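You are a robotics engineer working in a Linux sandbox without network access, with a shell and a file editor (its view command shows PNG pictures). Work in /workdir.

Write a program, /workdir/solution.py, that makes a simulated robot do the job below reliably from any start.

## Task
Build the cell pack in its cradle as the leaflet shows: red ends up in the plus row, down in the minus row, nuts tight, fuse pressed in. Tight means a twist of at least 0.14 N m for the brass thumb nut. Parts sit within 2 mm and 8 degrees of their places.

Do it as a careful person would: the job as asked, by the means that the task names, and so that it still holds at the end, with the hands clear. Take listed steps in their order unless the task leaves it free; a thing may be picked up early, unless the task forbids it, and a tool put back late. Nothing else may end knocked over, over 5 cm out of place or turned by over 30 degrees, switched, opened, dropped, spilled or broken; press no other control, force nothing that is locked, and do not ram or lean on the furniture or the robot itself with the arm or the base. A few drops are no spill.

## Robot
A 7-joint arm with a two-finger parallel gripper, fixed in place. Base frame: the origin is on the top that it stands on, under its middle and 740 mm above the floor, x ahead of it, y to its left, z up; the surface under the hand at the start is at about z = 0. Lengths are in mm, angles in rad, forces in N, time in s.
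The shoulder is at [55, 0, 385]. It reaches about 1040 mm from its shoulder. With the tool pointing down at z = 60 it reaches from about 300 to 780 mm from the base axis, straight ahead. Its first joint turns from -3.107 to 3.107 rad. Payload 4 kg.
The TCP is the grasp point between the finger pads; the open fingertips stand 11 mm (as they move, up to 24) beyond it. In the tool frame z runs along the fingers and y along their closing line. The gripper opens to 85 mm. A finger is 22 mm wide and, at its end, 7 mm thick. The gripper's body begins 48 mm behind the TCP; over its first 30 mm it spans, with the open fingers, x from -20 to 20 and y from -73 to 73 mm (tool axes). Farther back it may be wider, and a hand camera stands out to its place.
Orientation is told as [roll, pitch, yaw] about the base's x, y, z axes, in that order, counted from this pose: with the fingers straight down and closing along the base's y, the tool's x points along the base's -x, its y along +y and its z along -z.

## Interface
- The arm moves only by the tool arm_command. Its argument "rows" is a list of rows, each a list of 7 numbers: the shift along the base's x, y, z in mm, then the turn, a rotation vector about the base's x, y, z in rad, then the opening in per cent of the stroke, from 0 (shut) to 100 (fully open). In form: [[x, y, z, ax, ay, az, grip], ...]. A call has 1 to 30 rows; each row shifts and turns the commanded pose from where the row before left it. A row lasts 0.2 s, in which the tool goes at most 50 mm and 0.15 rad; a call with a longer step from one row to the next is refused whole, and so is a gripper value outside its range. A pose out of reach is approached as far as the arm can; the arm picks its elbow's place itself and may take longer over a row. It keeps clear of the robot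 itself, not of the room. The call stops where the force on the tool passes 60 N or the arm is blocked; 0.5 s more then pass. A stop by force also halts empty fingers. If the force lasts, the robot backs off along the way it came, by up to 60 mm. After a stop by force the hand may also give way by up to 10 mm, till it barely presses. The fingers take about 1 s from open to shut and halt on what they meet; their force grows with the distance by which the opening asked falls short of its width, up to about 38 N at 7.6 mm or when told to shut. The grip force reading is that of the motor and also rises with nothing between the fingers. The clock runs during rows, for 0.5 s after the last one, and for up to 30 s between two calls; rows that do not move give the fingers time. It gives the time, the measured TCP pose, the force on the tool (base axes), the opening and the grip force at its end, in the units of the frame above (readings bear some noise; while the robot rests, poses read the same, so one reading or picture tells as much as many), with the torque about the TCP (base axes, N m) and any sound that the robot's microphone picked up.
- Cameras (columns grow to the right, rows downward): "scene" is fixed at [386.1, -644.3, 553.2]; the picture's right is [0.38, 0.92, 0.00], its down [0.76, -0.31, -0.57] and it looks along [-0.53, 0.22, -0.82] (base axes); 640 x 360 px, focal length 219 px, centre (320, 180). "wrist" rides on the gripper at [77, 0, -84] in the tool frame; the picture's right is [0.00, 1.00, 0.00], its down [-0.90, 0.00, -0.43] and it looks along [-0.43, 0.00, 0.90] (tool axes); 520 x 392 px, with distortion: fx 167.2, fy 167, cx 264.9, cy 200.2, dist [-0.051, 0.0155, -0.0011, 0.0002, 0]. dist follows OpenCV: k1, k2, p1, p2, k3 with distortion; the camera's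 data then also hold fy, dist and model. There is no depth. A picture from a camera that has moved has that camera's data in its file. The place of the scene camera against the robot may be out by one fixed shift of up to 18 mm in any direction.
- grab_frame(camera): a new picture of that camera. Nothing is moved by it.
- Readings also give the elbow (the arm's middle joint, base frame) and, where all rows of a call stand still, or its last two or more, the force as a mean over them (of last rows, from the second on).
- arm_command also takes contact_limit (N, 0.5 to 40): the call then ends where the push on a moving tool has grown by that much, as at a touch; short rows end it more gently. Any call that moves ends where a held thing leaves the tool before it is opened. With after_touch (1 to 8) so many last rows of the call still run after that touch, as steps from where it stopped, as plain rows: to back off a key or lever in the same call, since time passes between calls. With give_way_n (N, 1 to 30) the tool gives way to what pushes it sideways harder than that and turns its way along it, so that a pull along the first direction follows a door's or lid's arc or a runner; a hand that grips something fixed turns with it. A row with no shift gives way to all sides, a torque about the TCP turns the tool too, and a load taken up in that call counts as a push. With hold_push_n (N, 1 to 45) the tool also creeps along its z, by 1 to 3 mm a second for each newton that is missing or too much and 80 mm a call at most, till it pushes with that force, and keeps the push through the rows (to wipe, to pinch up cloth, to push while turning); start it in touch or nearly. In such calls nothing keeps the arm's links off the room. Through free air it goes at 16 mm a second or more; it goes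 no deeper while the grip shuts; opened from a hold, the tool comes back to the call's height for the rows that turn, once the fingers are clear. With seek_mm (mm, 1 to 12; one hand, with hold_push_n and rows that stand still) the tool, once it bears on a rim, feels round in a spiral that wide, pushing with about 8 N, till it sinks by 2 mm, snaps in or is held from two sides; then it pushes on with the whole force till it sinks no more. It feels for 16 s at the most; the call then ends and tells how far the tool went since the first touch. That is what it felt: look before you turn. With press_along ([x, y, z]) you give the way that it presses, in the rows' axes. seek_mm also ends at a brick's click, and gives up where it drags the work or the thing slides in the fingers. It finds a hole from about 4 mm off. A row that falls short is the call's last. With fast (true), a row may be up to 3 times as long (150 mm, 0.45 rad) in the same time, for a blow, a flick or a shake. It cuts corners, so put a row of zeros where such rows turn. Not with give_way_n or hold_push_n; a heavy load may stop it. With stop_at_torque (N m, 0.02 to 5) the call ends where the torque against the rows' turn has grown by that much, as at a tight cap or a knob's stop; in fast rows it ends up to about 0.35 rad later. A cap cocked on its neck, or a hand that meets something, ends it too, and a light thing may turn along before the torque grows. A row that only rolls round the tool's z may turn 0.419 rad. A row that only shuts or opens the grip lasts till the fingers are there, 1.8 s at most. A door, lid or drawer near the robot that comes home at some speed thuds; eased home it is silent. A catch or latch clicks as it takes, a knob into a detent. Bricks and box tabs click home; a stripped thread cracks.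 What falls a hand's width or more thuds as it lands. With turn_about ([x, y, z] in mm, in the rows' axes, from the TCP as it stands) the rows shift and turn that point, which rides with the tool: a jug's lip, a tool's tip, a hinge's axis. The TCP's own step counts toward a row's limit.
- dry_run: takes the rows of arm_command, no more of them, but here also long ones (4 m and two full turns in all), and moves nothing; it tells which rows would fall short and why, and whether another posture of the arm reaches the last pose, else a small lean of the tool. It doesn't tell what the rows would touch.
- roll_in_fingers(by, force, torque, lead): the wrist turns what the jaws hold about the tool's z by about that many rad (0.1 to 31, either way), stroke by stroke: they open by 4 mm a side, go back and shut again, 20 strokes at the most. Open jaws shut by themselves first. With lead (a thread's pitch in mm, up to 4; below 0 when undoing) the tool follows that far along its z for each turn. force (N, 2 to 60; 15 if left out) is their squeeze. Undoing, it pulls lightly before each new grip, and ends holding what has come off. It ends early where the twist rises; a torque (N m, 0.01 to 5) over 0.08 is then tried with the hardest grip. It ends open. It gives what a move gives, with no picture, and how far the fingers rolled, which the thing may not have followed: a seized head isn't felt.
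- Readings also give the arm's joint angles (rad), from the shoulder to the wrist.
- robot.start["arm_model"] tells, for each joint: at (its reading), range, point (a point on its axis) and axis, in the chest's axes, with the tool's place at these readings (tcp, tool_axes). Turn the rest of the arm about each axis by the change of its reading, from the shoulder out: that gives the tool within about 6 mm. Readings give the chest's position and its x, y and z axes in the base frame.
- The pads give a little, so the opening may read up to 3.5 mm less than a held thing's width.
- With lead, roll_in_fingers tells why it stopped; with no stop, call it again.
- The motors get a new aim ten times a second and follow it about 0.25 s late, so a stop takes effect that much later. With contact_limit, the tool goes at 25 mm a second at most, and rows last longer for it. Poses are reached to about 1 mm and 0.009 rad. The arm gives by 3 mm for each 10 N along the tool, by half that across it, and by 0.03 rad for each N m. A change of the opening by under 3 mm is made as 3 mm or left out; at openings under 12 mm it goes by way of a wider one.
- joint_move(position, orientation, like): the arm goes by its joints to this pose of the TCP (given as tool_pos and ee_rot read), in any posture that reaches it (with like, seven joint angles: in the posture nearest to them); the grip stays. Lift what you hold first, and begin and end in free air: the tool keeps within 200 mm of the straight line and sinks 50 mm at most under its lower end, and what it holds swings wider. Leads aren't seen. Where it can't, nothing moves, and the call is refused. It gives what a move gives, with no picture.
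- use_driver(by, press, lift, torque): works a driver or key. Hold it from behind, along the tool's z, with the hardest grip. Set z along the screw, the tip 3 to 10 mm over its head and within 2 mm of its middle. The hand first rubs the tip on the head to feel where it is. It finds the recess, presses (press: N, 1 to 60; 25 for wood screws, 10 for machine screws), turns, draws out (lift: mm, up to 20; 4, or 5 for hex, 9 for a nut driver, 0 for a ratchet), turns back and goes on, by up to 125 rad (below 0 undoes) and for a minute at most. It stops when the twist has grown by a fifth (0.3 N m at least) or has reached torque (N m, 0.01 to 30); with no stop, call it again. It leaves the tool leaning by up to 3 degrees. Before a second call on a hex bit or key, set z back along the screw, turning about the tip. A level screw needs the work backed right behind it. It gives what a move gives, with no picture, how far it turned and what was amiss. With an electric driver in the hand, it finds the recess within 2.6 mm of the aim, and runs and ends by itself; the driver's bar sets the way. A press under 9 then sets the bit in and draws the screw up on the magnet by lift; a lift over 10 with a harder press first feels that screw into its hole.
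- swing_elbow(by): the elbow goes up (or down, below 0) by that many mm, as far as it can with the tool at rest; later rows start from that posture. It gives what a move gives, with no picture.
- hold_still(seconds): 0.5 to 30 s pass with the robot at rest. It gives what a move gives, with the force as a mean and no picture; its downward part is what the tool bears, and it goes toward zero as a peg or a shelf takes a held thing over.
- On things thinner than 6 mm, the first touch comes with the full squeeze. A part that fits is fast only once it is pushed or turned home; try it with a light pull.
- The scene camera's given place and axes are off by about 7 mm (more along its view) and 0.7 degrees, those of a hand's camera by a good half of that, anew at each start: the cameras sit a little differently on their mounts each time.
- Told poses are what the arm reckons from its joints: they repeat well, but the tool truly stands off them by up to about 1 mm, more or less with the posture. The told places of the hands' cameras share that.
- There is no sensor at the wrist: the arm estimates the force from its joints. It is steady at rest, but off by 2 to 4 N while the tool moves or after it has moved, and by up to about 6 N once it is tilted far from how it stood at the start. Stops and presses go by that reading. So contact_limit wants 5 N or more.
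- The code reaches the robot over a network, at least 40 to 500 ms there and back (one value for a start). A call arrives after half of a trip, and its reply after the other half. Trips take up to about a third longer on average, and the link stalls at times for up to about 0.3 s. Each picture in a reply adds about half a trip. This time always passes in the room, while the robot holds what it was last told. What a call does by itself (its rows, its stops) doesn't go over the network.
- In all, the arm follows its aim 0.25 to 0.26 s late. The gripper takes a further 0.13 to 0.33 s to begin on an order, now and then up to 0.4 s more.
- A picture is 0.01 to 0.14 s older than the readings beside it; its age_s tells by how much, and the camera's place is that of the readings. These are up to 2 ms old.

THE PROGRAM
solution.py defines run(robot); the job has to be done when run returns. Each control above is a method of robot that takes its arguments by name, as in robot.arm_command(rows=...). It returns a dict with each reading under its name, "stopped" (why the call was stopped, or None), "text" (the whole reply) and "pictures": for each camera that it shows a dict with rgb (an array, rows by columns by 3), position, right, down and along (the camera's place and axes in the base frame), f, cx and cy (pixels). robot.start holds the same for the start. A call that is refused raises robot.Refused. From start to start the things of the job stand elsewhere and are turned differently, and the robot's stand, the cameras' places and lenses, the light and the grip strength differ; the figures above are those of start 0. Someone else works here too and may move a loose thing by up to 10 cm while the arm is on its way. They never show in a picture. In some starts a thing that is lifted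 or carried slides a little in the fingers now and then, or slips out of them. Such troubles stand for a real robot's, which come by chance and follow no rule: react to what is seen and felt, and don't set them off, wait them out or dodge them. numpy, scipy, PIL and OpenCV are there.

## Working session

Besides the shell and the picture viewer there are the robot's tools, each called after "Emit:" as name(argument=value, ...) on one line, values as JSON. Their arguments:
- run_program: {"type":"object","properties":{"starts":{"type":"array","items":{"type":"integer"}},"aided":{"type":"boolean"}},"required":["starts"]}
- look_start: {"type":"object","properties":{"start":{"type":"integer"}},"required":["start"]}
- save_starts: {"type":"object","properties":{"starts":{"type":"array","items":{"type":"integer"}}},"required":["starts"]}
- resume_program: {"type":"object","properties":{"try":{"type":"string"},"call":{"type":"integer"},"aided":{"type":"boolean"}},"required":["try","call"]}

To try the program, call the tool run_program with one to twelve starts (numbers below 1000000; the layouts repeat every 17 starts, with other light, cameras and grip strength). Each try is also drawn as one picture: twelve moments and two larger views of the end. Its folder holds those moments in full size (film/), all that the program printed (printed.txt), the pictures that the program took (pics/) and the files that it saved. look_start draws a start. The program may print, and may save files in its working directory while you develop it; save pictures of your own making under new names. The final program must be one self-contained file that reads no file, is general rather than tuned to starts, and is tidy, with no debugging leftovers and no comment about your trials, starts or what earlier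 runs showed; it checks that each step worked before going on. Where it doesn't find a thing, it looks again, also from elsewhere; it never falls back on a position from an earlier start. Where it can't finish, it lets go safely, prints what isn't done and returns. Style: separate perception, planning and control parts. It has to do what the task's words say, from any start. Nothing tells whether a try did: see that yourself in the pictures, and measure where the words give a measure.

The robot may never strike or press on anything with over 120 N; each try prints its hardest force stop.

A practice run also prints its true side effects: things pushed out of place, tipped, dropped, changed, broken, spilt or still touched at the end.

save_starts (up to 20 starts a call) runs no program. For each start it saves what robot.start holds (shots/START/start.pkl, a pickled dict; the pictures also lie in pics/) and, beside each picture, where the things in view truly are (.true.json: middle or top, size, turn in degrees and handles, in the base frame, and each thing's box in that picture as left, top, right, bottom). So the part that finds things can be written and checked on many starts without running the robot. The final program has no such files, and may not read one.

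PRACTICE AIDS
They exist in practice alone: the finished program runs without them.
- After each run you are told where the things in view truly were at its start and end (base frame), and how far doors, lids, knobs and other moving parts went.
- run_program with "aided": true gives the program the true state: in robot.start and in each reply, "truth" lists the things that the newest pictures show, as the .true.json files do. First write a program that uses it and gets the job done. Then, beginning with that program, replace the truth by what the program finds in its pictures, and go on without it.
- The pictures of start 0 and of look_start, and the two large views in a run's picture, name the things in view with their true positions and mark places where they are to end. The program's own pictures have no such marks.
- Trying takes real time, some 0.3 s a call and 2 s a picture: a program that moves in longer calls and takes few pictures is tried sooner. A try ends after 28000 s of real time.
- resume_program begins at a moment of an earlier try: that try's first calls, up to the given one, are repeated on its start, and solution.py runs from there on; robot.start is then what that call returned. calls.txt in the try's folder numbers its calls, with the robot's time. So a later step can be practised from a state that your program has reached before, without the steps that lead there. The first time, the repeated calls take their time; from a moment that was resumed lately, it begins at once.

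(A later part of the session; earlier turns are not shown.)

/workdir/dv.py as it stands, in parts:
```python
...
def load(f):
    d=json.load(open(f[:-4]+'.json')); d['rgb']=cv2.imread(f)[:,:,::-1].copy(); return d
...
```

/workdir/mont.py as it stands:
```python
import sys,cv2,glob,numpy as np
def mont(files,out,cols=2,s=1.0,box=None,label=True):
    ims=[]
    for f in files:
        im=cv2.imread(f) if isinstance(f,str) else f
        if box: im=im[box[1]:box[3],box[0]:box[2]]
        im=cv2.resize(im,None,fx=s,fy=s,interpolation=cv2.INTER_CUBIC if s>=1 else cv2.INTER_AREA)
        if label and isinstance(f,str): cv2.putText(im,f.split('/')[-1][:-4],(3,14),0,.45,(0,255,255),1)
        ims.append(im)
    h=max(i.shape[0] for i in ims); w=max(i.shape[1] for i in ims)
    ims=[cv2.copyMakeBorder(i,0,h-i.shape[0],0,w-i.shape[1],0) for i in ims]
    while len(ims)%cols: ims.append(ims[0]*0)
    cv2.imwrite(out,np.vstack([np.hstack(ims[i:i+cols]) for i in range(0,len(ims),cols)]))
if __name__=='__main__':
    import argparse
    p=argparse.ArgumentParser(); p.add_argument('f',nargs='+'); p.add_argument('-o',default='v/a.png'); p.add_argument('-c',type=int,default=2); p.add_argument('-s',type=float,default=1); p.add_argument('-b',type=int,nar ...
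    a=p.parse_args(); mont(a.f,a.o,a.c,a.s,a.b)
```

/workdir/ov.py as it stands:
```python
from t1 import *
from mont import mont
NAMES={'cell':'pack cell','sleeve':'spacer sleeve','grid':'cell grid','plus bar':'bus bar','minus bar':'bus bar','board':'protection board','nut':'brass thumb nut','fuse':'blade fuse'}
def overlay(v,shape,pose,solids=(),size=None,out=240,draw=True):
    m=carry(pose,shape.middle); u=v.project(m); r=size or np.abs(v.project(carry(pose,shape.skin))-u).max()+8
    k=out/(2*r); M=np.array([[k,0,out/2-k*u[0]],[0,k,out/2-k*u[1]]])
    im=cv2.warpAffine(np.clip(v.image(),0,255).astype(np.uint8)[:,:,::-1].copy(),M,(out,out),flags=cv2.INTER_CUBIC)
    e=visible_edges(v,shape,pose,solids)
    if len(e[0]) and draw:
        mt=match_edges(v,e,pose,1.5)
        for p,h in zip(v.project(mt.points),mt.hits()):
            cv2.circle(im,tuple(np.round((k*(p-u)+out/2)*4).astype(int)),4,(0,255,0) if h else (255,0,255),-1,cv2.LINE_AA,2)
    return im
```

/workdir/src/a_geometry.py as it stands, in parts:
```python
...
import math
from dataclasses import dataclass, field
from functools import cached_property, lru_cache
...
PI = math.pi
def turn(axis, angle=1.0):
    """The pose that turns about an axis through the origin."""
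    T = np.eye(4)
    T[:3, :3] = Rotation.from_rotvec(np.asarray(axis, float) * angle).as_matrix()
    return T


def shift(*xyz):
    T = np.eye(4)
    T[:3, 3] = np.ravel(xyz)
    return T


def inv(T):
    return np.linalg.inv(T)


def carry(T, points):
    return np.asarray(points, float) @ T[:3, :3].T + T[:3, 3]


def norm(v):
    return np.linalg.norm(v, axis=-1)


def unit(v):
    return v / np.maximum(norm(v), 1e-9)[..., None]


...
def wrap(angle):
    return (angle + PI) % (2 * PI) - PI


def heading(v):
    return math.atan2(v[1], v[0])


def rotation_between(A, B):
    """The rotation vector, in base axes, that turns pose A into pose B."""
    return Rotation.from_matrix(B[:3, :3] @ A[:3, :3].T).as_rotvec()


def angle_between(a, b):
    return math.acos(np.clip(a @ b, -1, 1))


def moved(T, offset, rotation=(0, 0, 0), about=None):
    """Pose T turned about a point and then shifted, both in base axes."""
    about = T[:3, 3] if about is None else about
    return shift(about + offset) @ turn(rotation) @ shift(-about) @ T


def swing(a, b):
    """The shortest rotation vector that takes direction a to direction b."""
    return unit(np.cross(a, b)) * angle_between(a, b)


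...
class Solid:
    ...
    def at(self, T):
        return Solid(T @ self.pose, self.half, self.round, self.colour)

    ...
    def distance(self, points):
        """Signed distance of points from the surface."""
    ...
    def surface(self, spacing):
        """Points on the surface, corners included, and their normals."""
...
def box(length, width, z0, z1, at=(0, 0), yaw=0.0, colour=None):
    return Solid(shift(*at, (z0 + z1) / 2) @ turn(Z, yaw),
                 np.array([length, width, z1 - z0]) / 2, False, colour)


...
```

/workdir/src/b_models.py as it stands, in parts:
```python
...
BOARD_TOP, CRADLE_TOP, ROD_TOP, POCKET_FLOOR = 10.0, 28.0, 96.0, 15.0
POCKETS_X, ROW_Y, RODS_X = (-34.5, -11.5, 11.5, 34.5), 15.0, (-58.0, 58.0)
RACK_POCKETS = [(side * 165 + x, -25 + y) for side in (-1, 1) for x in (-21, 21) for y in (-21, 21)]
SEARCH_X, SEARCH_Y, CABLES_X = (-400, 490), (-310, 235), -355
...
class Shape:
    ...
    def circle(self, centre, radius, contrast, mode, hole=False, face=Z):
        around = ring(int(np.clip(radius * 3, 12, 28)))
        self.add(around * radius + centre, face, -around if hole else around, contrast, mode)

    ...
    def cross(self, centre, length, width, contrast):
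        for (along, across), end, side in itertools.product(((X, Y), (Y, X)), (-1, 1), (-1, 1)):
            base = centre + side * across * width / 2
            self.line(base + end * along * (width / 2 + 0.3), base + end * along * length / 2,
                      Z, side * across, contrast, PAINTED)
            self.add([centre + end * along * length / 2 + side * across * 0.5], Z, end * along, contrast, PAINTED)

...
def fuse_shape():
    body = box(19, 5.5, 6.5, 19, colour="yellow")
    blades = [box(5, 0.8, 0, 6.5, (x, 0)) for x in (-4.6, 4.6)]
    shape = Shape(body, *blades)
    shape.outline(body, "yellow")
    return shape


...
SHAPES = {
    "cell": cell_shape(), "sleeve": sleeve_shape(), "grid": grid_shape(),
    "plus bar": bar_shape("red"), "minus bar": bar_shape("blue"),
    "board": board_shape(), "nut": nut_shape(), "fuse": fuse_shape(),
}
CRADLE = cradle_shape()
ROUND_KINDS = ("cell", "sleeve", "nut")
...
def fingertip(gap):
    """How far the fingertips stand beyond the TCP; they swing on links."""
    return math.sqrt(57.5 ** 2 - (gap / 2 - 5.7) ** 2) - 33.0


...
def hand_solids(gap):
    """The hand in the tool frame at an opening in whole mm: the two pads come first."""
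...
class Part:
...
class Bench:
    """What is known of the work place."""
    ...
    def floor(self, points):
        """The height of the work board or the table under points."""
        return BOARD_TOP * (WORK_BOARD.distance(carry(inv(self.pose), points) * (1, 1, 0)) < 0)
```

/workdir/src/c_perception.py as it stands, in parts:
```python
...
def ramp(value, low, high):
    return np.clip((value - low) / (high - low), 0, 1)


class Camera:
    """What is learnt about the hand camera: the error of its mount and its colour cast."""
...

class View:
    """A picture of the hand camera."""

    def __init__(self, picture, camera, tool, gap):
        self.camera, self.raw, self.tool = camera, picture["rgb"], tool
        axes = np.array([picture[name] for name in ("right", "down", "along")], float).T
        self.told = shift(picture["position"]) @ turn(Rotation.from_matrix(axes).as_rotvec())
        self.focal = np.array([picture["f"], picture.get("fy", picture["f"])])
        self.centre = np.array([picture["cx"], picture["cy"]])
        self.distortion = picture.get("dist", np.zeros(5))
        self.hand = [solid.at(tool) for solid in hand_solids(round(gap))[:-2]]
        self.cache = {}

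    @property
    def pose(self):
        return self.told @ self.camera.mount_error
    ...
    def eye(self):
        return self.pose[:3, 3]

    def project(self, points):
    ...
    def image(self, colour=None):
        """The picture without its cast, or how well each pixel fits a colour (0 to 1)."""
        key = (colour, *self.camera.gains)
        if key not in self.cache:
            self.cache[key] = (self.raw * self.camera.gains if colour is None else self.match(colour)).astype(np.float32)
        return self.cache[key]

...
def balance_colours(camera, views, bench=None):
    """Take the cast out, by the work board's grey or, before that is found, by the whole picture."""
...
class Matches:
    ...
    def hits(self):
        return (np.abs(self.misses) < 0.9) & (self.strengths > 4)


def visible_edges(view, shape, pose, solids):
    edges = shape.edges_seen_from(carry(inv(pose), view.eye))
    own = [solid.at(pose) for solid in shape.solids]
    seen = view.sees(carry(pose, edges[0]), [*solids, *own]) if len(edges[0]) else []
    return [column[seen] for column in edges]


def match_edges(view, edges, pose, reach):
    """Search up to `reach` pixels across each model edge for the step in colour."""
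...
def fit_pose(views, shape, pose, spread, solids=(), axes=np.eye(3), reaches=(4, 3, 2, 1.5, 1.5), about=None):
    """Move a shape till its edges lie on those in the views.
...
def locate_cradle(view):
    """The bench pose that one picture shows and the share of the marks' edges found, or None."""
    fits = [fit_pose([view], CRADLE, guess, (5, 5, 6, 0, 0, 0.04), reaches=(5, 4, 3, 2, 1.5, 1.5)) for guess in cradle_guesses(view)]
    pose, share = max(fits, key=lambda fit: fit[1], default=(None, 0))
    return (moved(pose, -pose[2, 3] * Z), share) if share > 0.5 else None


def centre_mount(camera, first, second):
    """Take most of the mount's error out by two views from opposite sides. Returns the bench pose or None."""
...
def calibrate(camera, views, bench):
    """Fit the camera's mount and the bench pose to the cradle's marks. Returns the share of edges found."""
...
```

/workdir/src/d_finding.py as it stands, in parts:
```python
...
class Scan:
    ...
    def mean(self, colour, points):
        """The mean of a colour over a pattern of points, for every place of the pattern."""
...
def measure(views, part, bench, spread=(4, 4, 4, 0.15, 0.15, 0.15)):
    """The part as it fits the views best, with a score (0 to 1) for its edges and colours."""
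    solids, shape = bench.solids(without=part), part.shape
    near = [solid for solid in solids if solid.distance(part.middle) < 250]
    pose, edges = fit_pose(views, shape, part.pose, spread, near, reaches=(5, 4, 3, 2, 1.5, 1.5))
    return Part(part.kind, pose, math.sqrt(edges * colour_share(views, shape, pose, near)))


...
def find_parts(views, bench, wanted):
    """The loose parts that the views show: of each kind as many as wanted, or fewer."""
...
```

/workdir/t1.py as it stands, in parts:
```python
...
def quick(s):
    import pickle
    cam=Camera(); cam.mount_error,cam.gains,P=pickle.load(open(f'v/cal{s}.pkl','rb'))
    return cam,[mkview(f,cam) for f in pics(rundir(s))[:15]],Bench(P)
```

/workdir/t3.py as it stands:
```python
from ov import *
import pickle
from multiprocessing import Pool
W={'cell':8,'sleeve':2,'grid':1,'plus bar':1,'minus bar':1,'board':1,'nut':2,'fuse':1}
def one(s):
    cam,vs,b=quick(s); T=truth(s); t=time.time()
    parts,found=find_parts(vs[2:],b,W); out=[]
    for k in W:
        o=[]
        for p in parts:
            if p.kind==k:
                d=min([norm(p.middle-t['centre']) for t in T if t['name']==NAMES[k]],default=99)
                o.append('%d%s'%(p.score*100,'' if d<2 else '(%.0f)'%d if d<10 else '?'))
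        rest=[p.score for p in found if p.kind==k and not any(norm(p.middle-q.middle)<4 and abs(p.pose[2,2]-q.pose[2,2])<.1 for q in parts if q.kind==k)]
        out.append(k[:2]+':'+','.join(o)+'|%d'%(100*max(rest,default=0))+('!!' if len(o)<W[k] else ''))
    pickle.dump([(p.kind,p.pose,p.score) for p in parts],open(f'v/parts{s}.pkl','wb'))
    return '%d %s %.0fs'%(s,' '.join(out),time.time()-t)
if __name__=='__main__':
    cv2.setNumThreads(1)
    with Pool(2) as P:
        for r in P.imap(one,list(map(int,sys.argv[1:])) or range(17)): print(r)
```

```bash
cd /workdir
python3 - <<'E'
import pickle,numpy as np
for s in range(17):
    d=pickle.load(open(f'shots/{s}/start.pkl','rb'))
    m=d['arm_model']
    if s==0:
        print(m); print(d.keys()); print({k:v for k,v in d['pictures']['wrist'].items() if k!='rgb'})
    print(s,d['tool_pos'],d['ee_rot'],np.round(d['joint angles'],2).tolist(),d['chest position'],d['finger_gap'], m['joints'][0]['point'] if 'joints' in m else '')
E
```

```text
{'at': [-1.50273, 0.44192, 0.06999, 1.64043, -0.03438, 1.06064, -1.5584], 'range': [[-3.05433, 3.05433], [-2.19911, 2.19911], [-3.05433, 3.05433], [0.03491, 2.53073], [-3.05433, 3.05433], [-2.04204, 2.04204], [-3.05433, 3.05433]], 'point': [[60.0, 0.0, -128.3], [54.6, -0.4, 0.0], [54.4, -90.6, 190.2], [66.9, -180.3, 380.2], [71.1, -362.1, 278.2], [70.1, -454.6, 226.5], [70.3, -454.6, 59.0]], 'axis': [[0.0, 0.0, 1.0], [0.9977, 0.068, 0.0], [-0.0291, 0.4266, -0.904], [0.9995, 0.0047, -0.0299], [0.0105, 0.8726, 0.4884], [0.9999, -0.0121, 0.0], [0.0, 0.0, 1.0]], 'slides': [False, False, False, False, False, False, False], 'tcp': [70.3, -454.6, -83.0], 'tool_axes': [[-1.0, -0.0003, 0.0], [-0.0003, 1.0, 0.0], [0.0, 0.0, -1.0]]}
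dict_keys(['stopped', 'text', 'clock', 'tool_pos', 'ee_rot', 'contact_force', 'wrist_torque', 'finger_gap', 'grip_force', 'joint angles', 'elbow', 'chest position', 'chest axes', 'pictures', 'arm_model'])
{'position': array([  -6.9, -454.8,  386.2]), 'right': array([-0.001 ,  1.    , -0.0023]), 'down': array([0.9028, 0.0019, 0.4301]), 'along': array([ 0.4301, -0.0017, -0.9028]), 'f': 167.2, 'cx': 264.9, 'cy': 200.2, 'fy': 167.0, 'dist': array([-0.051 ,  0.0155, -0.0011,  0.0002,  0.    ]), 'model': 'radial', 'age_s': 0.096}
0 [70.7, -454.6, 301.8] [0.0, 0.0, 0.0] [-1.5, 0.44, 0.07, 1.64, -0.04, 1.06, -1.56] [0.0, 0.0, 384.8] 85.0 
1 [451.1, -302.2, 356.1] [0.002, 0.0, 0.002] [-0.44, 0.49, 0.35, 1.4, -0.17, 1.28, -2.34] [-0.2, -0.2, 384.9] 85.2 
2 [467.6, 276.9, 335.2] [0.0, 0.0, 0.0] [0.37, 0.52, -0.36, 1.43, 0.18, 1.22, 2.39] [-0.1, 0.1, 384.9] 85.3 
3 [474.1, 301.9, 326.5] [0.0, 0.0, 0.0] [0.52, 0.56, -0.18, 1.38, 0.1, 1.22, 2.43] [0.1, -0.0, 384.7] 85.0 
4 [228.9, 418.9, 324.5] [0.0, 0.0, -0.002] [1.13, 0.42, -0.08, 1.61, 0.04, 1.12, 1.92] [-0.1, -0.0, 384.8] 85.2 
5 [328.9, 439.1, 326.1] [0.0, 0.0, -0.002] [1.12, 0.55, 0.16, 1.38, -0.09, 1.22, 2.19] [0.1, 0.2, 384.9] 85.2 
6 [274.0, 469.3, 254.4] [0.0, 0.0, 0.0] [1.07, 0.63, -0.11, 1.48, 0.08, 1.03, 1.94] [-0.0, -0.2, 385.1] 85.2 
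7 [172.5, 486.8, 278.8] [0.004, 0.0, -0.002] [1.23, 0.57, -0.19, 1.51, 0.11, 1.06, 1.7] [-0.2, -0.0, 384.6] 85.2 
8 [529.9, -120.1, 341.6] [0.0, 0.0, 0.0] [0.26, 0.56, 0.84, 1.48, -0.43, 1.3, -2.52] [0.1, -0.2, 384.8] 85.3 
9 [539.5, 67.3, 323.0] [0.002, -0.001, 0.0] [-0.42, 0.69, -1.0, 1.47, 0.59, 1.3, 2.51] [0.0, -0.2, 384.8] 85.2 
10 [432.9, 328.7, 351.7] [0.0, 0.0, 0.0] [0.7, 0.49, -0.03, 1.39, 0.02, 1.26, 2.41] [-0.1, 0.2, 384.8] 85.3 
11 [414.0, 352.3, 325.1] [0.0, 0.0, 0.0] [0.66, 0.53, -0.19, 1.43, 0.1, 1.19, 2.27] [-0.1, 0.1, 384.8] 85.1 
12 [173.5, 515.2, 265.6] [0.0, 0.0, 0.0] [1.24, 0.65, -0.18, 1.42, 0.12, 1.09, 1.69] [0.1, -0.1, 384.9] 85.3 
13 [415.8, 197.1, 343.5] [-0.002, 0.0, -0.002] [0.07, 0.36, -0.59, 1.7, 0.22, 1.15, 2.42] [-0.1, 0.1, 384.9] 85.2 
14 [477.4, -260.1, 359.9] [0.0, 0.0, 0.0] [-0.28, 0.48, 0.45, 1.4, -0.21, 1.3, -2.4] [-0.1, 0.2, 384.8] 85.1 
15 [336.6, 338.1, 338.8] [0.0, 0.0, 0.0] [0.8, 0.37, -0.12, 1.62, 0.05, 1.15, 2.22] [0.1, -0.0, 384.8] 85.3 
16 [532.6, 139.4, 251.0] [0.0, 0.0, -0.002] [-0.13, 0.7, -0.7, 1.56, 0.5, 1.07, 2.44] [0.2, 0.1, 384.8] 85.1 
```

```bash
cd /workdir && cat > src/e_planning.py <<'E'
# =============================================================================
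# Planning
# =============================================================================

SHOULDER, UPPER_ARM, FOREARM, WRIST = np.array([60.0, 0.0, 385.0]), 420.8, 314.4, 309.5
DOWN = turn(Y, PI)      # the tool at roll, pitch and yaw 0
CRUISE = 116.0          # nothing on the bench stands as high as this


# ---- the arm's reach and its ways -------------------------------------------

def tool_pose(angles):
    """The tool's pose for the joint angles of an arm whose elbow stands upright."""
    base, shoulder, elbow, roll, bend, twist = angles
    return (shift(SHOULDER) @ turn(Z, base) @ turn(Y, shoulder) @ shift(UPPER_ARM * Z) @ turn(Y, elbow)
            @ shift(FOREARM * Z) @ turn(Z, -roll) @ turn(Y, bend) @ turn(Z, PI - twist) @ shift(WRIST * Z))


def wrist_offset(tool):
    return tool[:3, 3] - WRIST * tool[:3, 2] - SHOULDER


def postures(tool):
    """The two sets of joint angles for a pose: the wrist may bend either way."""
    wrist = wrist_offset(tool)
    span = np.clip(norm(wrist), UPPER_ARM - FOREARM + 1, UPPER_ARM + FOREARM - 1)
    elbow = math.acos((span ** 2 - UPPER_ARM ** 2 - FOREARM ** 2) / (2 * UPPER_ARM * FOREARM))
    shoulder = angle_between(Z, unit(wrist)) - math.asin(FOREARM * math.sin(elbow) / span)
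    hand = (turn(Z, heading(wrist)) @ turn(Y, shoulder + elbow))[:3, :3].T @ tool[:3, :3]
    roll, bend, twist = -heading(hand[:, 2]), angle_between(Z, hand[:, 2]), heading(hand[2])
    return [np.array([heading(wrist), shoulder, elbow, wrap(roll + flip), bend * math.cos(flip), wrap(twist + flip)])
            for flip in (0, PI)]


def easiest_posture(tool):
    return min(postures(tool), key=lambda angles: 1.3 * angles[3] ** 2 + angles[5] ** 2)


def strain(tool):
    """0 for a pose that the arm reaches with ease, more near its limits, infinite beyond them."""
    span, (base, _, _, roll, bend, twist) = norm(wrist_offset(tool)), np.abs(easiest_posture(tool))
    if not 262 < span < 724 or base > 2.4 or roll > 2.4 or bend > 1.98 or twist > 2.9:
        return math.inf
    return 2 * ramp(span, 690, 724) + 2 * ramp(span, 300, 262) + 2 * ramp(twist, 2.2, 2.9) + ramp(roll, 0.5, 2.4)


@lru_cache(maxsize=None)
def hand_skin(gap):
    return np.vstack([solid.surface(4.0 if solid.half.max() < 30 else 12.0)[0] for solid in hand_solids(gap)])


def raised(tool, skin, level=CRUISE):
    """The tool pose lifted, if need be, till none of the tool's points is below a level."""
    return shift(max(0.0, level - carry(tool, skin)[:, 2].min()) * Z) @ tool


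def line(start, goal):
    """The straight path between two poses, as a function of 0 to 1."""
    offset, rotation = (goal - start)[:3, 3], rotation_between(start, goal)
    return lambda u: moved(start, u * offset, u * rotation)


def arc(start, joints, goal, skin):
    """A path above everything that keeps the joints within their ranges; `joints` are those at its start."""
    first = min(postures(start), key=lambda angles: abs(angles[3] - joints[4]) + abs(wrap(angles[5] - joints[6])))
    first[5] = joints[6] + wrap(first[5] - joints[6])
    last = easiest_posture(goal)
    stops = [first, last]
    if first[4] * last[4] < 0:      # the wrist passes its stretched pose, which it can only do unrolled
        stops[1:1] = [stop * (1, 1, 1, 0, 1, 1) for stop in stops]
    knots = np.cumsum([0, *(norm(np.diff(stops, axis=0)) + 1e-6)])
    slips = [pose[:3, 3] - tool_pose(angles)[:3, 3] for pose, angles in ((start, first), (goal, last))]

    def path(u):
        pose = tool_pose([np.interp(u * knots[-1], knots, column) for column in np.transpose(stops)])
        pose[:3, 3] += (1 - u) * slips[0] + u * slips[1]
        pose[2, 3] = (1 - u) * start[2, 3] + u * goal[2, 3]
        return raised(pose, skin)
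    return path


def steps(path, mm=42.0, rad=0.13):
    """Poses along a path, one for each row of a call; the first and last steps are short."""
    knots = np.linspace(0, 1, 31)
    lengths = [max(norm((b - a)[:3, 3]) / mm, norm(rotation_between(a, b)) / rad) + 1e-9
               for a, b in itertools.pairwise(map(path, knots))]
    along = np.cumsum([0, *lengths])
    if along[-1] < 1e-3:
        return []
    shares = np.cumsum([0.5, *[1.0] * math.floor(along[-1]), 0.5] if along[-1] > 0.5 else [1.0])
    return [path(u) for u in np.interp(shares / shares[-1] * along[-1], along, knots)]


def looking_down(point, yaw):
    return shift(point) @ turn(Z, yaw) @ DOWN


def nearest_in_reach(tool):
    """An upright pose, drawn toward the middle of the arm's range till it is reached with ease."""
    wrist = wrist_offset(tool)
    flat, (near, far) = norm(wrist[:2]), (math.sqrt(max(span ** 2 - wrist[2] ** 2, 250 ** 2)) for span in (290, 690))
    return shift(wrist * (1, 1, 0) * (np.clip(flat, near, far) / flat - 1)) @ tool


# ---- grips ------------------------------------------------------------------

@dataclass
class Grip:
    tool: np.ndarray
    width: float
    approach: np.ndarray    # the direction from which the fingers come
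    cost: float

    @property
    def opening(self):
        return self.width + 14


def grip_on(frame, width, depth, tilt, cost=0.0):
    """A grip that closes along the frame's y, the pads reaching `depth` below its origin."""
    tool = turn(Y, tilt) @ DOWN
    pad = carry(tool, [(x, 0, fingertip(width) - z) for x in np.linspace(-11, 11, 12) for z in range(0, 38, 2)])
    top = pad[:, 2].min() + depth
    anchor = (pad[pad[:, 2] <= top, 0].mean(), 0, top)
    return Grip(frame @ shift(np.negative(anchor)) @ tool, width, frame[:3, 2], cost + 2 * abs(tilt))


def frame_at(point, up, closing):
    frame = shift(point)
    frame[:3, 2] = unit(up - dot(up, closing) * closing)
    frame[:3, 1] = closing
    frame[:3, 0] = np.cross(closing, frame[:3, 2])
    return frame


def grips(part):
    """All the grips that are worth trying on a part, as it lies."""
    x, y, z, _ = part.pose[:3].T
    shape, slight, wide = part.shape, np.radians([0, -8, 8, -16, 16, -25, 25]), np.radians(range(-70, 71, 10))
    spots, spins = [], (0, PI)      # frame, width, depths and tilts of each
    if part.kind in ROUND_KINDS:
        width, length = 2 * shape.solids[0].half[0], 2 * shape.middle[2]
        if is_upright(part.pose, 0.6):
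            up, spins = z * np.sign(z[2]), np.arange(24) * PI / 12
            depths = {"cell": (20, 14), "sleeve": (16, 12), "nut": (6.5,)}[part.kind]
            spots.append((frame_at(part.middle + up * length / 2, up, y), width, depths, slight))
        else:
            for along in (0, length / 2 - 11, 11 - length / 2):
                frame = frame_at(part.middle + along * z, Z, unit(np.cross(Z, z)))
                spots.append((frame @ shift(width / 2 * Z), width, (width - 1.5, width - 3), wide))
    elif part.kind == "fuse":
        if is_upright(part.pose, 0.6):
            spots.append((frame_at(carry(part.pose, FUSE_HEIGHT * Z), z, x), FUSE_WIDTH, (9,), slight))
        else:
            up = y * np.sign(y[2])
            for closing, width, along in ((x, FUSE_WIDTH, BLADE + 12.5), (x, FUSE_WIDTH, (BLADE + FUSE_HEIGHT) / 2),
                                          (z, FUSE_HEIGHT, FUSE_HEIGHT / 2)):
                frame = frame_at(carry(part.pose, along * Z) + up * FUSE_THICKNESS / 2, up, closing)
                spots.append((frame, width, (FUSE_THICKNESS - 0.8,), wide))
    elif is_upright(part.pose, 0.7):
        top, width, depths = {"grid": (8, 56, (11, 7, 5)), "board": (3, 54, (5.2, 2.2))}.get(part.kind, (15, 12, (14.2, 11)))
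        spots.append((frame_at(carry(part.pose, top * Z), z, y), width, depths, slight))
    elif part.kind.endswith("bar"):
        for along in (15, 17):
            frame = frame_at(carry(part.pose, along * Z), Z, x)
            spots.append((frame @ shift(5.8 * Z), 11.6, (10.5,), slight[:3]))
    return [grip_on(frame @ turn(Z, spin), width, depth, tilt, cost=rank)
            for frame, width, depths, tilts in spots
            for spin, (rank, depth), tilt in itertools.product(spins, enumerate(depths), tilts)]


def clearance(points, solids, enough=8.0):
    """How near the points come to the solids, up to a distance that is enough."""
    low, high = points.min(0), points.max(0)
    middle, radius = (low + high) / 2, norm(high - low) / 2
    return min([enough] + [solid.distance(points).min() for solid in solids if solid.distance(middle) < radius + enough])


def crowding(tool, gap, direction, solids):
    """A cost for how near the hand comes to things on its way to a pose; infinite if it would touch."""
    skin = carry(tool, hand_skin(round(gap)))
    skin = skin[skin[:, 2] < 330]
    room = clearance(np.vstack([skin, skin[::2] + 20 * direction, skin[1::2] + 50 * direction]), solids)
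    pads = carry(tool, hand_skin(round(gap))[:0])
    return math.inf if room < 0.3 else 1.5 / (room + 0.5)


@dataclass
class Transfer:
    part: Part
    grip: Grip
    target: np.ndarray      # the part's pose at the end
    cost: float

    @property
    def release(self):
        return self.target @ inv(self.part.pose) @ self.grip.tool


def plan_transfer(part, targets, bench, joints, spins=None):
    """The best way to bring a part to one of some poses, or None.

    A round part may end turned in any way; `spins` then are the yaws to try for the hand.
    """
    solids, options = bench.solids(without=part), []
    for grip in grips(part):
        cost = grip.cost + strain(grip.tool) + strain(hover(grip.tool, grip.opening)) / 2
        if cost == math.inf:
            continue
        cost += 0.15 * abs(easiest_posture(grip.tool)[5] - joints[6])
        for target in targets:
            for pose in spun_targets(part, grip, target, spins):
                transfer = Transfer(part, grip, pose, cost)
                release = transfer.release
                transfer.cost += strain(release) + 2 * angle_between(release[:3, 2], -Z)
                transfer.cost += 0.15 * abs(easiest_posture(release)[5] - easiest_posture(grip.tool)[5])
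                options.append(transfer)
    best, at_pick = None, {}
    for transfer in sorted(options, key=lambda option: option.cost)[:1500]:
        if transfer.cost == math.inf or (best and transfer.cost >= best.cost):
            break
        grip = transfer.grip
        if id(grip) not in at_pick:
            at_pick[id(grip)] = crowding(grip.tool, grip.opening, grip.approach, solids)
            if at_pick[id(grip)] < math.inf and clearance(carry(grip.tool, hand_skin(round(grip.width) + 2)), part.solids()) < 0.2:
                at_pick[id(grip)] = math.inf
        transfer.cost += at_pick[id(grip)]
        if transfer.cost < (best.cost if best else math.inf):
            transfer.cost += crowding(transfer.release, grip.width + RELEASE, Z, solids)
            if transfer.cost < (best.cost if best else math.inf):
                best = transfer
    return best


RELEASE = 4.0


def hover(tool, gap):
    return raised(tool, hand_skin(round(gap)))


def spun_targets(part, grip, target, spins):
    """The target; for a round part, the target turned so that the fingers close along each of the yaws."""
    if part.kind not in ROUND_KINDS or not is_upright(target):
        return [target]
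    now = heading((target @ inv(part.pose) @ grip.tool)[:3, 1])
    return [moved(target, 0 * Z, (spin - now) * Z) for spin in spins]
E
cat > t2.py <<'E'
from ov import *
import pickle
for s in (0,2,8):
    d=pickle.load(open(f'shots/{s}/start.pkl','rb')); T=shift(d['tool_pos'])@DOWN
    print(np.round(d['joint angles'],2),np.round(postures(T),2),np.abs(tool_pose(postures(T)[0])-T).max(),np.abs(tool_pose(postures(T)[1])-T).max())
T=shift(380,255,110)@turn(X,PI/2)@looking_down((0,0,0),-PI/2); print(T.round(2),np.round(postures(T),2),np.abs(tool_pose(postures(T)[0])-T).max())
E
python3 t2.py
```

```text
[-1.5   0.44  0.07  1.64 -0.04  1.06 -1.56] [[-1.55  0.44  1.64  0.    1.06 -1.59]
 [-1.55  0.44  1.64 -3.14 -1.06  1.55]] 5.684341886080802e-14 5.684341886080802e-14
[ 0.37  0.52 -0.36  1.43  0.18  1.22  2.39] [[ 0.6   0.49  1.44  0.    1.21  2.54]
 [ 0.6   0.49  1.44 -3.14 -1.21 -0.6 ]] 1.1368683772161603e-13 1.1368683772161603e-13
[ 0.26  0.56  0.84  1.48 -0.43  1.3  -2.52] [[-0.25  0.47  1.46  0.    1.22 -2.89]
 [-0.25  0.47  1.46 -3.14 -1.22  0.25]] 1.1368683772161603e-13 1.1368683772161603e-13
[[ -0.   1.   0. 380.]
 [  0.   0.   1. 255.]
 [  1.   0.  -0. 110.]
 [  0.   0.   0.   1.]] [[-0.17  1.51  1.94 -1.41  1.52 -2.84]
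 [-0.17  1.51  1.94  1.73 -1.52  0.3 ]] 5.684341886080802e-14
```

```bash
cd /workdir && python3 - <<'E'
s=open('src/b_models.py').read()
s=s.replace('''RACK_POCKETS =''','''FUSE_WIDTH, FUSE_THICKNESS, FUSE_HEIGHT, BLADE = 19.0, 5.5, 19.0, 6.5
RACK_POCKETS =''')
s=s.replace('''    body = box(19, 5.5, 6.5, 19, colour="yellow")
    blades = [box(5, 0.8, 0, 6.5, (x, 0)) for x in (-4.6, 4.6)]''','''    body = box(FUSE_WIDTH, FUSE_THICKNESS, BLADE, FUSE_HEIGHT, colour="yellow")
    blades = [box(5, 0.8, 0, BLADE, (x, 0)) for x in (-4.6, 4.6)]''')
open('src/b_models.py','w').write(s)
s=open('src/e_planning.py').read()
s=s.replace("    pads = carry(tool, hand_skin(round(gap))[:0])\n","")
open('src/e_planning.py','w').write(s)
s=open('src/c_perception.py').read()
s=s.replace('''class View:
    """A picture of the hand camera."""

    def __init__(self, picture, camera, tool, gap):
        self.camera, self.raw, self.tool = camera, picture["rgb"], tool
        axes = np.array([picture[name] for name in ("right", "down", "along")], float).T
        self.told = shift(picture["position"]) @ turn(Rotation.from_matrix(axes).as_rotvec())
''','''def told_pose(picture):
    axes = np.array([picture[name] for name in ("right", "down", "along")], float).T
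    return shift(picture["position"]) @ turn(Rotation.from_matrix(axes).as_rotvec())


class View:
    """A picture of the hand camera."""

    def __init__(self, picture, camera, tool, gap):
        self.camera, self.raw, self.tool, self.told = camera, picture["rgb"], tool, told_pose(picture)
''')
open('src/c_perception.py','w').write(s)
E
cat > src/f_control.py <<'E'
# =============================================================================
# Control
# =============================================================================

class Trouble(Exception):
    """A step didn't work out as planned."""


class Arm:
    """The robot's controls, in terms of poses."""
    STROKE = 85.0

    def __init__(self, robot):
        self.robot, self.camera = robot, Camera()
        self.take(robot.start)
        self.opening = self.STROKE
        self.mount = inv(self.pose) @ told_pose(robot.start["pictures"]["wrist"])
        self.load = np.zeros((0, 3))    # points of the held part, in the tool frame

    def take(self, reply):
        self.reply, self.stopped = reply, reply["stopped"]
        self.pose = shift(reply["tool_pos"]) @ turn(Rotation.from_euler("xyz", reply["ee_rot"]).as_rotvec()) @ DOWN
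        self.gap, self.joints = reply["finger_gap"], reply["joint angles"]
        self.force = np.array(reply["contact_force"], float)

    @property
    def position(self):
        return self.pose[:3, 3]

    @property
    def skin(self):
        return np.vstack([hand_skin(round(self.gap)), hand_skin(round(max(self.opening, self.gap))), self.load])

    def look(self):
        picture = self.robot.grab_frame(camera="wrist")["pictures"]["wrist"]
        self.pose = told_pose(picture) @ inv(self.mount)
        return View(picture, self.camera, self.pose, self.gap)

    def follow(self, poses, still=0, **options):
        """Go through poses and then stand still for some rows. False if the arm was stopped."""
        grip = 100 * self.opening / self.STROKE
        rows = [[*(b - a)[:3, 3], *rotation_between(a, b), grip] for a, b in itertools.pairwise([self.pose, *poses])]
        rows = np.reshape(rows + [[0] * 6 + [grip]] * still, (-1, 7)).tolist()
        for first in range(0, len(rows), 30):
            self.take(self.robot.arm_command(rows=rows[first:first + 30], **options))
            if self.stopped:
                return False
        return True

    def go(self, goal, mm=30.0, **options):
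        return self.follow(steps(line(self.pose, goal), mm), **options)

    def settle(self, goal, within=0.3):
        """Take out what a move has left of its error."""
        for _ in range(4):
            if norm((goal - self.pose)[:3, 3]) < within and norm(rotation_between(self.pose, goal)) < within / 100:
                break
            self.go(goal, 10.0)

    def travel(self, goal):
        """Go up, across and down to a pose."""
        skin = self.skin
        start, end = raised(self.pose, skin), raised(goal, skin)
        poses = steps(line(self.pose, start), 30.0) + steps(arc(start, self.joints, end, skin)) + steps(line(end, goal), 25.0)
        if not self.follow(poses, still=1):
            raise Trouble(f"the arm was stopped on its way ({self.stopped})")
        if norm((goal - self.pose)[:3, 3]) > 5:
            raise Trouble("a pose is out of reach")

    def set_opening(self, opening):
        self.opening = opening
        self.follow([], still=2)
E
cat > src/g_job.py <<'E'
# =============================================================================
# The job
# =============================================================================

@dataclass(eq=False)
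class Place:
    name: str
    kind: str
    pose: np.ndarray    # in the bench frame
    entry: float        # how far above its seat the part meets what it goes into

    def targets(self, bench):
        """The poses that are all the same for the part."""
        middle = SHAPES[self.kind].middle
        alike = {"sleeve": [UPSIDE_DOWN], "cell": [], "nut": [], "board": []}.get(self.kind, [turn(Z, PI)])
        return [bench.pose @ self.pose @ shift(middle) @ T @ shift(-middle) for T in [np.eye(4), *alike]]


STEPS = [
    [Place(f"plus cell {n + 1}", "cell", shift(x, -ROW_Y, POCKET_FLOOR), 13) for n, x in enumerate(POCKETS_X)],
    [Place(f"minus cell {n + 1}", "cell", shift(x, ROW_Y, POCKET_FLOOR + 65) @ UPSIDE_DOWN, 13) for n, x in enumerate(POCKETS_X)],
    [Place(f"sleeve {n + 1}", "sleeve", shift(x, 0, CRADLE_TOP), 68) for n, x in enumerate(RODS_X)],
    [Place("grid", "grid", shift(0, 0, 72), 24)],
    [Place("plus bar", "plus bar", shift(0, -ROW_Y, 80), 4), Place("minus bar", "minus bar", shift(0, ROW_Y, 80), 4)],
    [Place("board", "board", shift(0, 0, 84), 12)],
    [Place(f"nut {n + 1}", "nut", shift(x, 0, 87), 9) for n, x in enumerate(RODS_X)],
    [Place("fuse", "fuse", shift(0, 0, 95 - BLADE), BLADE)],
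]
PLACES = [place for step in STEPS for place in step]


class Job:
    def __init__(self, robot):
        self.arm = Arm(robot)
        self.bench = None

    # ---- looking round ----

    def view_from(self, x, y, z, side):
        """A picture from over a point of the bench, looking toward its +y (side 1) or -y (side -1)."""
        self.arm.travel(nearest_in_reach(self.bench.pose @ looking_down((x, y, z), side * PI / 2)))
        return self.arm.look()

    def find_cradle(self):
        arm = self.arm
        azimuth = heading(wrist_offset(arm.pose))
        for angle in (0.6 * azimuth, 0.7, -1.1, 0.0, 1.5, -1.9):
            arm.travel(turn(Z, angle) @ looking_down((440, 0, 330), PI))
            view = arm.look()
            balance_colours(arm.camera, [view])
            found = locate_cradle(view)
            if found:
                self.bench = Bench(found[0])
                found = locate_cradle(self.view_from(0, 0, 200, -1))
            if found:
                self.bench = Bench(found[0])
                return
        raise Trouble("the cradle is nowhere to be seen")

    def first_survey(self):
        camera, bench = self.arm.camera, self.bench
        near = [self.view_from(x, 0, 135, -1) for x in (55, -55)]
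        views = [self.view_from(x, 30, 190, -1) for x in (-230, -70, 90, 250)]
        views += [self.view_from(x, 20, 190, 1) for x in (250, 90, -70, -230)]
        near += [self.view_from(x, 0, 135, 1) for x in (-55, 55)]
        views += near
        balance_colours(camera, views, bench)
        bench.pose = centre_mount(camera, near[0], near[2])
        if calibrate(camera, views, bench) < 0.7:
            raise Trouble("the cradle's marks don't fit")
        self.list_parts(views)

    def survey(self):
        self.arm.opening = Arm.STROKE
        views = [self.view_from(x, 30, 190, -1) for x in (-230, -70, 90, 250)]
        views += [self.view_from(x, 20, 190, 1) for x in (250, 90, -70, -230)]
        self.list_parts(views)

    def list_parts(self, views):
        wanted = Counter(place.kind for place in PLACES if place.name not in self.bench.built)
        self.bench.loose = find_parts(views, self.bench, wanted)[0]

    # ---- moving a part ----

    def plan(self, part, places):
        bench = self.bench
        yaw = heading(bench.pose[:3, 1])
        spins = yaw + (np.arange(2) * PI if part.kind != "nut" else np.arange(8) * PI / 4)
        options = []
        for rank, place in enumerate(places):
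            transfer = plan_transfer(part, place.targets(bench), bench, self.arm.joints, spins)
            if transfer:
                return place, transfer
        return None, None

    def pick(self, transfer):
        arm, bench, part, grip = self.arm, self.bench, transfer.part, transfer.grip
        arm.opening = grip.opening
        arm.travel(hover(grip.tool, grip.opening))
        view = arm.look()
        seen = measure([view], part, bench, (3, 3, 0.2, 0.005, 0.005, 0.05))
        note("hover", part=part, seen=seen, view=view)
        if seen.score < 0.35:
            raise Trouble(f"the {part.kind} isn't where it was")
        tool = seen.pose @ inv(part.pose) @ grip.tool
        if part.kind in ROUND_KINDS and is_upright(part.pose):
            tool = shift(seen.middle - part.middle) @ grip.tool
        part.pose = seen.pose
        above = shift(grip.approach * 26) @ tool
        arm.go(above)
        arm.settle(above, 0.4)
        note("above", part=part, view=arm.look())
        if not arm.go(tool, 4.0, contact_limit=8):
            raise Trouble("the fingers met something")
        arm.settle(tool, 0.4)
        arm.set_opening(0)
        hold = inv(arm.pose) @ part.pose
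        note("shut", arm=arm, grip=grip)
        if not grip.width - 4.5 < arm.gap < grip.width + 1.5:
            raise Trouble(f"the fingers didn't get the {part.kind}")
        bench.loose.remove(part)
        arm.load = carry(hold, part.shape.skin)
        return hold

    def put(self, kind, hold, target, place):
        arm, bench, shape = self.arm, self.bench, SHAPES[kind]
        tool = target @ inv(hold)
        arm.travel(raised(tool, arm.skin, 104))
        view = arm.look()
        pose, share = fit_pose([view], shape, view.tool @ hold, (1.5, 0.5, 2, 0.02, 0.06, 0.03), bench.solids(), view.tool[:3, :3],
                               about=carry(inv(hold), 12 * Z))
        note("hand", view=view, kind=kind, before=view.tool @ hold, pose=pose, share=share, bench=bench)
        hold = inv(view.tool) @ pose
        if kind in ROUND_KINDS:
            held = tool @ hold
            target = moved(held, carry(target, shape.middle) - carry(held, shape.middle), swing(held[:3, 2], target[:3, 2]), carry(held, shape.middle))
        tool = target @ inv(hold)
        above = shift((place.entry + 4) * Z) @ tool
        arm.go(above, 20.0)
        arm.settle(above, 0.25)
        note("entry", view=arm.look(), kind=kind, hold=hold, bench=bench, goal=above)
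        if kind == "nut":
            arm.go(shift(-7 * Z) @ above, 1.0, contact_limit=5)
            note("touch", arm=arm, goal=tool)
            for _ in range(5):
                arm.take(arm.robot.roll_in_fingers(by=31, force=15, torque=0.2, lead=0.8))
                note("roll", arm=arm, goal=tool)
                if arm.position[2] < tool[2, 3] + 1:
                    break
        else:
            arm.go(shift(-10 * Z) @ above, 1.0, contact_limit=6)
            note("touch", arm=arm, goal=tool)
            if arm.stopped and arm.position[2] > tool[2, 3] + 2:
                arm.follow([], still=3, hold_push_n=8, seek_mm=3, press_along=[0, 0, -1])
                note("seek", arm=arm, goal=tool)
            if arm.position[2] > tool[2, 3] + 1:
                arm.go(shift((tool[2, 3] - arm.position[2] - 4) * Z) @ arm.pose, 3.0, contact_limit=8)
                note("down", arm=arm, goal=tool)
        arm.set_opening(arm.gap + RELEASE + 2)
        arm.load = np.zeros((0, 3))
        arm.go(raised(arm.pose, arm.skin))
        built = Part(kind, target)
        view = arm.look()
        note("after", view=view, part=built, seen=measure([view], built, bench, (1, 1, 2, 0.02, 0.02, 0.02)))
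        bench.built[place.name] = built

    def do_step(self, places):
        bench = self.bench
        for _ in range(len(places) + 3):
            places = [place for place in places if place.name not in bench.built]
            if not places:
                return
            parts = [part for part in bench.loose if part.kind == places[0].kind
                     and (part.pose[:3, 2] @ places[0].pose[:3, 2] > -0.5 or part.kind != "cell")]
            if not parts:
                raise Trouble("nothing found")
            part = max(parts, key=lambda part: abs(part.pose[2, 2]))
            place, transfer = self.plan(part, [place for place in places if place.kind == part.kind])
            if not transfer:
                raise Trouble("no plan")
            note("plan", place=place, transfer=transfer)
            try:
                hold = self.pick(transfer)
            except Trouble as trouble:
                print(trouble)
                self.arm.set_opening(transfer.grip.opening)
                self.arm.go(raised(self.arm.pose, self.arm.skin))
                self.survey()
                continue
            self.put(part.kind, hold, transfer.target, place)


def run(robot):
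    job = Job(robot)
    try:
        job.find_cradle()
        job.first_survey()
        for places in STEPS[:STOP]:
            job.do_step(places)
    except Trouble as trouble:
        print("Not done:", trouble)
E
cat > src/y_dev.py <<'E'
# ---- dev only ----
STOP = 7
_N = [0]
def _f(v, d=1): return '[' + ' '.join(f'{x:.{d}f}' for x in np.ravel(v)) + ']'
def _log(*a):
    with open('log.txt', 'a') as f: print(*a, file=f)
def _overlay(tag, v, items, solids=(), out=420):
    sh, pose = items[0]
    u = v.project(carry(pose, sh.middle)); r = max(np.abs(v.project(carry(pose, sh.skin)) - u).max() + 10, 30)
    k = out / (2 * r); M = np.array([[k, 0, out / 2 - k * u[0]], [0, k, out / 2 - k * u[1]]])
    im = cv2.warpAffine(np.clip(v.image(), 0, 255).astype(np.uint8)[:, :, ::-1].copy(), M, (out, out), flags=cv2.INTER_CUBIC)
    for sh, pose in items:
        e = visible_edges(v, sh, pose, solids)
        if len(e[0]):
            mt = match_edges(v, e, pose, 1.5)
            for p, h in zip(v.project(mt.points), mt.hits()):
                cv2.circle(im, tuple(np.round((k * (p - u) + out / 2) * 4).astype(int)), 4, (0, 255, 0) if h else (255, 0, 255), -1, cv2.LINE_AA, 2)
    _N[0] += 1
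    cv2.imwrite(f'ov{_N[0]:03d}_{tag}.png', im)
def _delta(A, B, about, axes=np.eye(3)):
    return _f((carry(B, about) - carry(A, about)) @ axes, 2) + _f(rotation_between(A, B) @ axes, 3)
def note(tag, **k):
    g = k.get
    if tag == 'plan':
        t = g('transfer')
        _log('\nPLAN', g('place').name, _f(t.part.middle), 'cost %.2f' % t.cost, 'tilt %.2f %.2f' % (angle_between(t.grip.tool[:3, 2], -Z), angle_between(t.release[:3, 2], -Z)),
             'twist %.2f %.2f' % (easiest_posture(t.grip.tool)[5], easiest_posture(t.release)[5]))
    elif tag in ('hover', 'after'):
        p, s = g('part'), g('seen')
        _log(tag, 'score %.2f' % s.score, _delta(p.pose, s.pose, p.shape.middle)); _overlay(tag, g('view'), [(s.shape, s.pose)])
    elif tag == 'above':
        p = g('part'); pose, sh = fit_pose([g('view')], p.shape, p.pose, (3, 3, 0.2, 0.005, 0.005, 0.05))
        _log(tag, 'share %.2f' % sh, _delta(p.pose, pose, p.shape.middle)); _overlay(tag, g('view'), [(p.shape, pose)])
    elif tag == 'shut':
        a = g('arm'); _log(tag, 'gap', a.gap, a.reply['grip_force'], 'F', _f(a.force), 'T', a.reply['wrist_torque'], 't', a.reply['clock'])
    elif tag == 'hand':
        v = g('view'); sh = SHAPES[g('kind')]; b = g('bench')
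        P, s2 = fit_pose([v], CRADLE, b.pose, (1, 1, 0, 0, 0, 0.005), b.solids() + [s.at(g('pose')) for s in sh.solids], reaches=(2, 1.5, 1.5))
        _log(tag, 'share %.2f' % g('share'), _delta(g('before'), g('pose'), sh.middle, v.tool[:3, :3]), 'cradle %.2f' % s2, _delta(b.pose, P, 0 * Z, b.pose[:3, :3]))
        _overlay(tag, v, [(sh, g('pose'))])
    elif tag == 'entry':
        v = g('view'); sh = SHAPES[g('kind')]; b = g('bench'); H = v.tool @ g('hold')
        pose, s1 = fit_pose([v], sh, H, (1.5, 0.5, 2, 0.02, 0.06, 0.03), b.solids(), v.tool[:3, :3])
        P, s2 = fit_pose([v], CRADLE, b.pose, (1, 1, 0, 0, 0, 0.005), b.solids() + [s.at(pose) for s in sh.solids], reaches=(2, 1.5, 1.5))
        _log(tag, 'off', _delta(g('goal'), v.tool, 0 * Z, b.pose[:3, :3]), 'refit %.2f' % s1, _delta(H, pose, sh.middle, v.tool[:3, :3]), 'cradle %.2f' % s2, _delta(b.pose, P, 0 * Z, b.pose[:3, :3]))
        _overlay(tag, v, [(sh, pose), (CRADLE, b.pose)], b.solids())
    else:
        a = g('arm')
        _log(tag, _delta(g('goal'), a.pose, 0 * Z), a.stopped, 'F', _f(a.force), 'gap', a.gap, 't', a.reply['clock'],
             {k: v for k, v in a.reply.items() if k not in ('stopped', 'text', 'clock', 'tool_pos', 'ee_rot', 'contact_force', 'wrist_torque', 'finger_gap', 'grip_force', 'joint angles', 'elbow', 'chest position', 'chest axes', 'truth', 'pictures', "joints allow a turn about the tool's z of")})
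E
sed -i 's/^from dataclasses/from collections import Counter\nfrom dataclasses/' src/a_geometry.py
echo 'cat src/[a-y]_*.py > solution.py' > dev.sh; sh dev.sh
cat > t2.py <<'E'
from ov import *
import pickle
for s in map(int,sys.argv[1:]):
    cam,vs,b=quick(s); b.loose=[Part(*p) for p in pickle.load(open(f'v/parts{s}.pkl','rb'))]
    j=Job.__new__(Job); j.bench=b
    class A: joints=[0]*7
    j.arm=A; out=[]; t=time.time()
    for places in STEPS:
        places=list(places)
        while places:
            parts=[p for p in b.loose if p.kind==places[0].kind and (p.pose[2,2]*places[0].pose[2,2]>-.5 or p.kind!='cell')]
            p=max(parts,key=lambda p:abs(p.pose[2,2]))
            pl,tr=j.plan(p,[q for q in places if q.kind==p.kind])
            b.loose.remove(p)
            if not tr: pl=places[0]; out.append(p.kind+':NONE'); b.built[pl.name]=Part(p.kind,pl.targets(b)[0])
            else:
                b.built[pl.name]=Part(p.kind,tr.target); a=np.degrees([angle_between(tr.grip.tool[:3,2],-Z),angle_between(tr.release[:3,2],-Z)])
                out.append(p.kind[0]+'%.1f'%tr.cost+('(%d/%d)'%tuple(a) if a.max()>3 else ''))
            places.remove(pl)
    print(s,' '.join(out),'%.0fs'%(time.time()-t))
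E
python3 t2.py 5 2 3
```

```text
Traceback (most recent call last):
  File "/workdir/t2.py", line 13, in <module>
    pl,tr=j.plan(p,[q for q in places if q.kind==p.kind])
          ~~~~~~^^^^^^^^^^^^^^^^^^^^^^^^^^^^^^^^^^^^^^^^^
  File "src/g_job.py", line 91, in plan
    transfer = plan_transfer(part, place.targets(bench), bench, self.arm.joints, spins)
  File "src/e_planning.py", line 205, in plan_transfer
    for grip in grips(part):
                ~~~~~^^^^^^
  File "src/e_planning.py", line 143, in grips
    if is_upright(part.pose, 0.6):
       ^^^^^^^^^^
NameError: name 'is_upright' is not defined
```

```bash
cd /workdir && python3 - <<'E'
s=open('src/a_geometry.py').read()
s=s.replace('''def moved(T,''','''def is_upright(pose, within=0.3):
    """Does the pose's z point up or down?"""
    return abs(pose[2, 2]) > math.cos(within)


def moved(T,''')
open('src/a_geometry.py','w').write(s)
E
cp t2.py tplan.py; python3 tplan.py 5 2 3
```

```text
5 c0.5 c1.6(16/16) c0.5 c0.5 c1.2(8/8) c0.7 c0.7 c1.2(8/8) s0.6 s0.7 g1.3(4/0) p1.8(6/0) m1.7 b0.8 n0.8 n0.9 fuse:NONE 12s
2 c1.0(7/8) c0.5 c0.5 c0.5 c0.7 c0.7 c0.7 c0.7 s0.6 s0.6 g0.6 p1.5 m2.0(3/0) b0.8 n0.9(3/0) n0.9(4/0) fuse:NONE 11s
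3 c1.5(15/16) c0.5 c1.0(8/8) cell:NONE c1.2(8/8) c0.7 c0.7 c1.9(8/8) sleeve:NONE s0.7 g0.7 p1.9 m1.9 b0.8 n0.9 n0.8(3/0) fuse:NONE 11s
```

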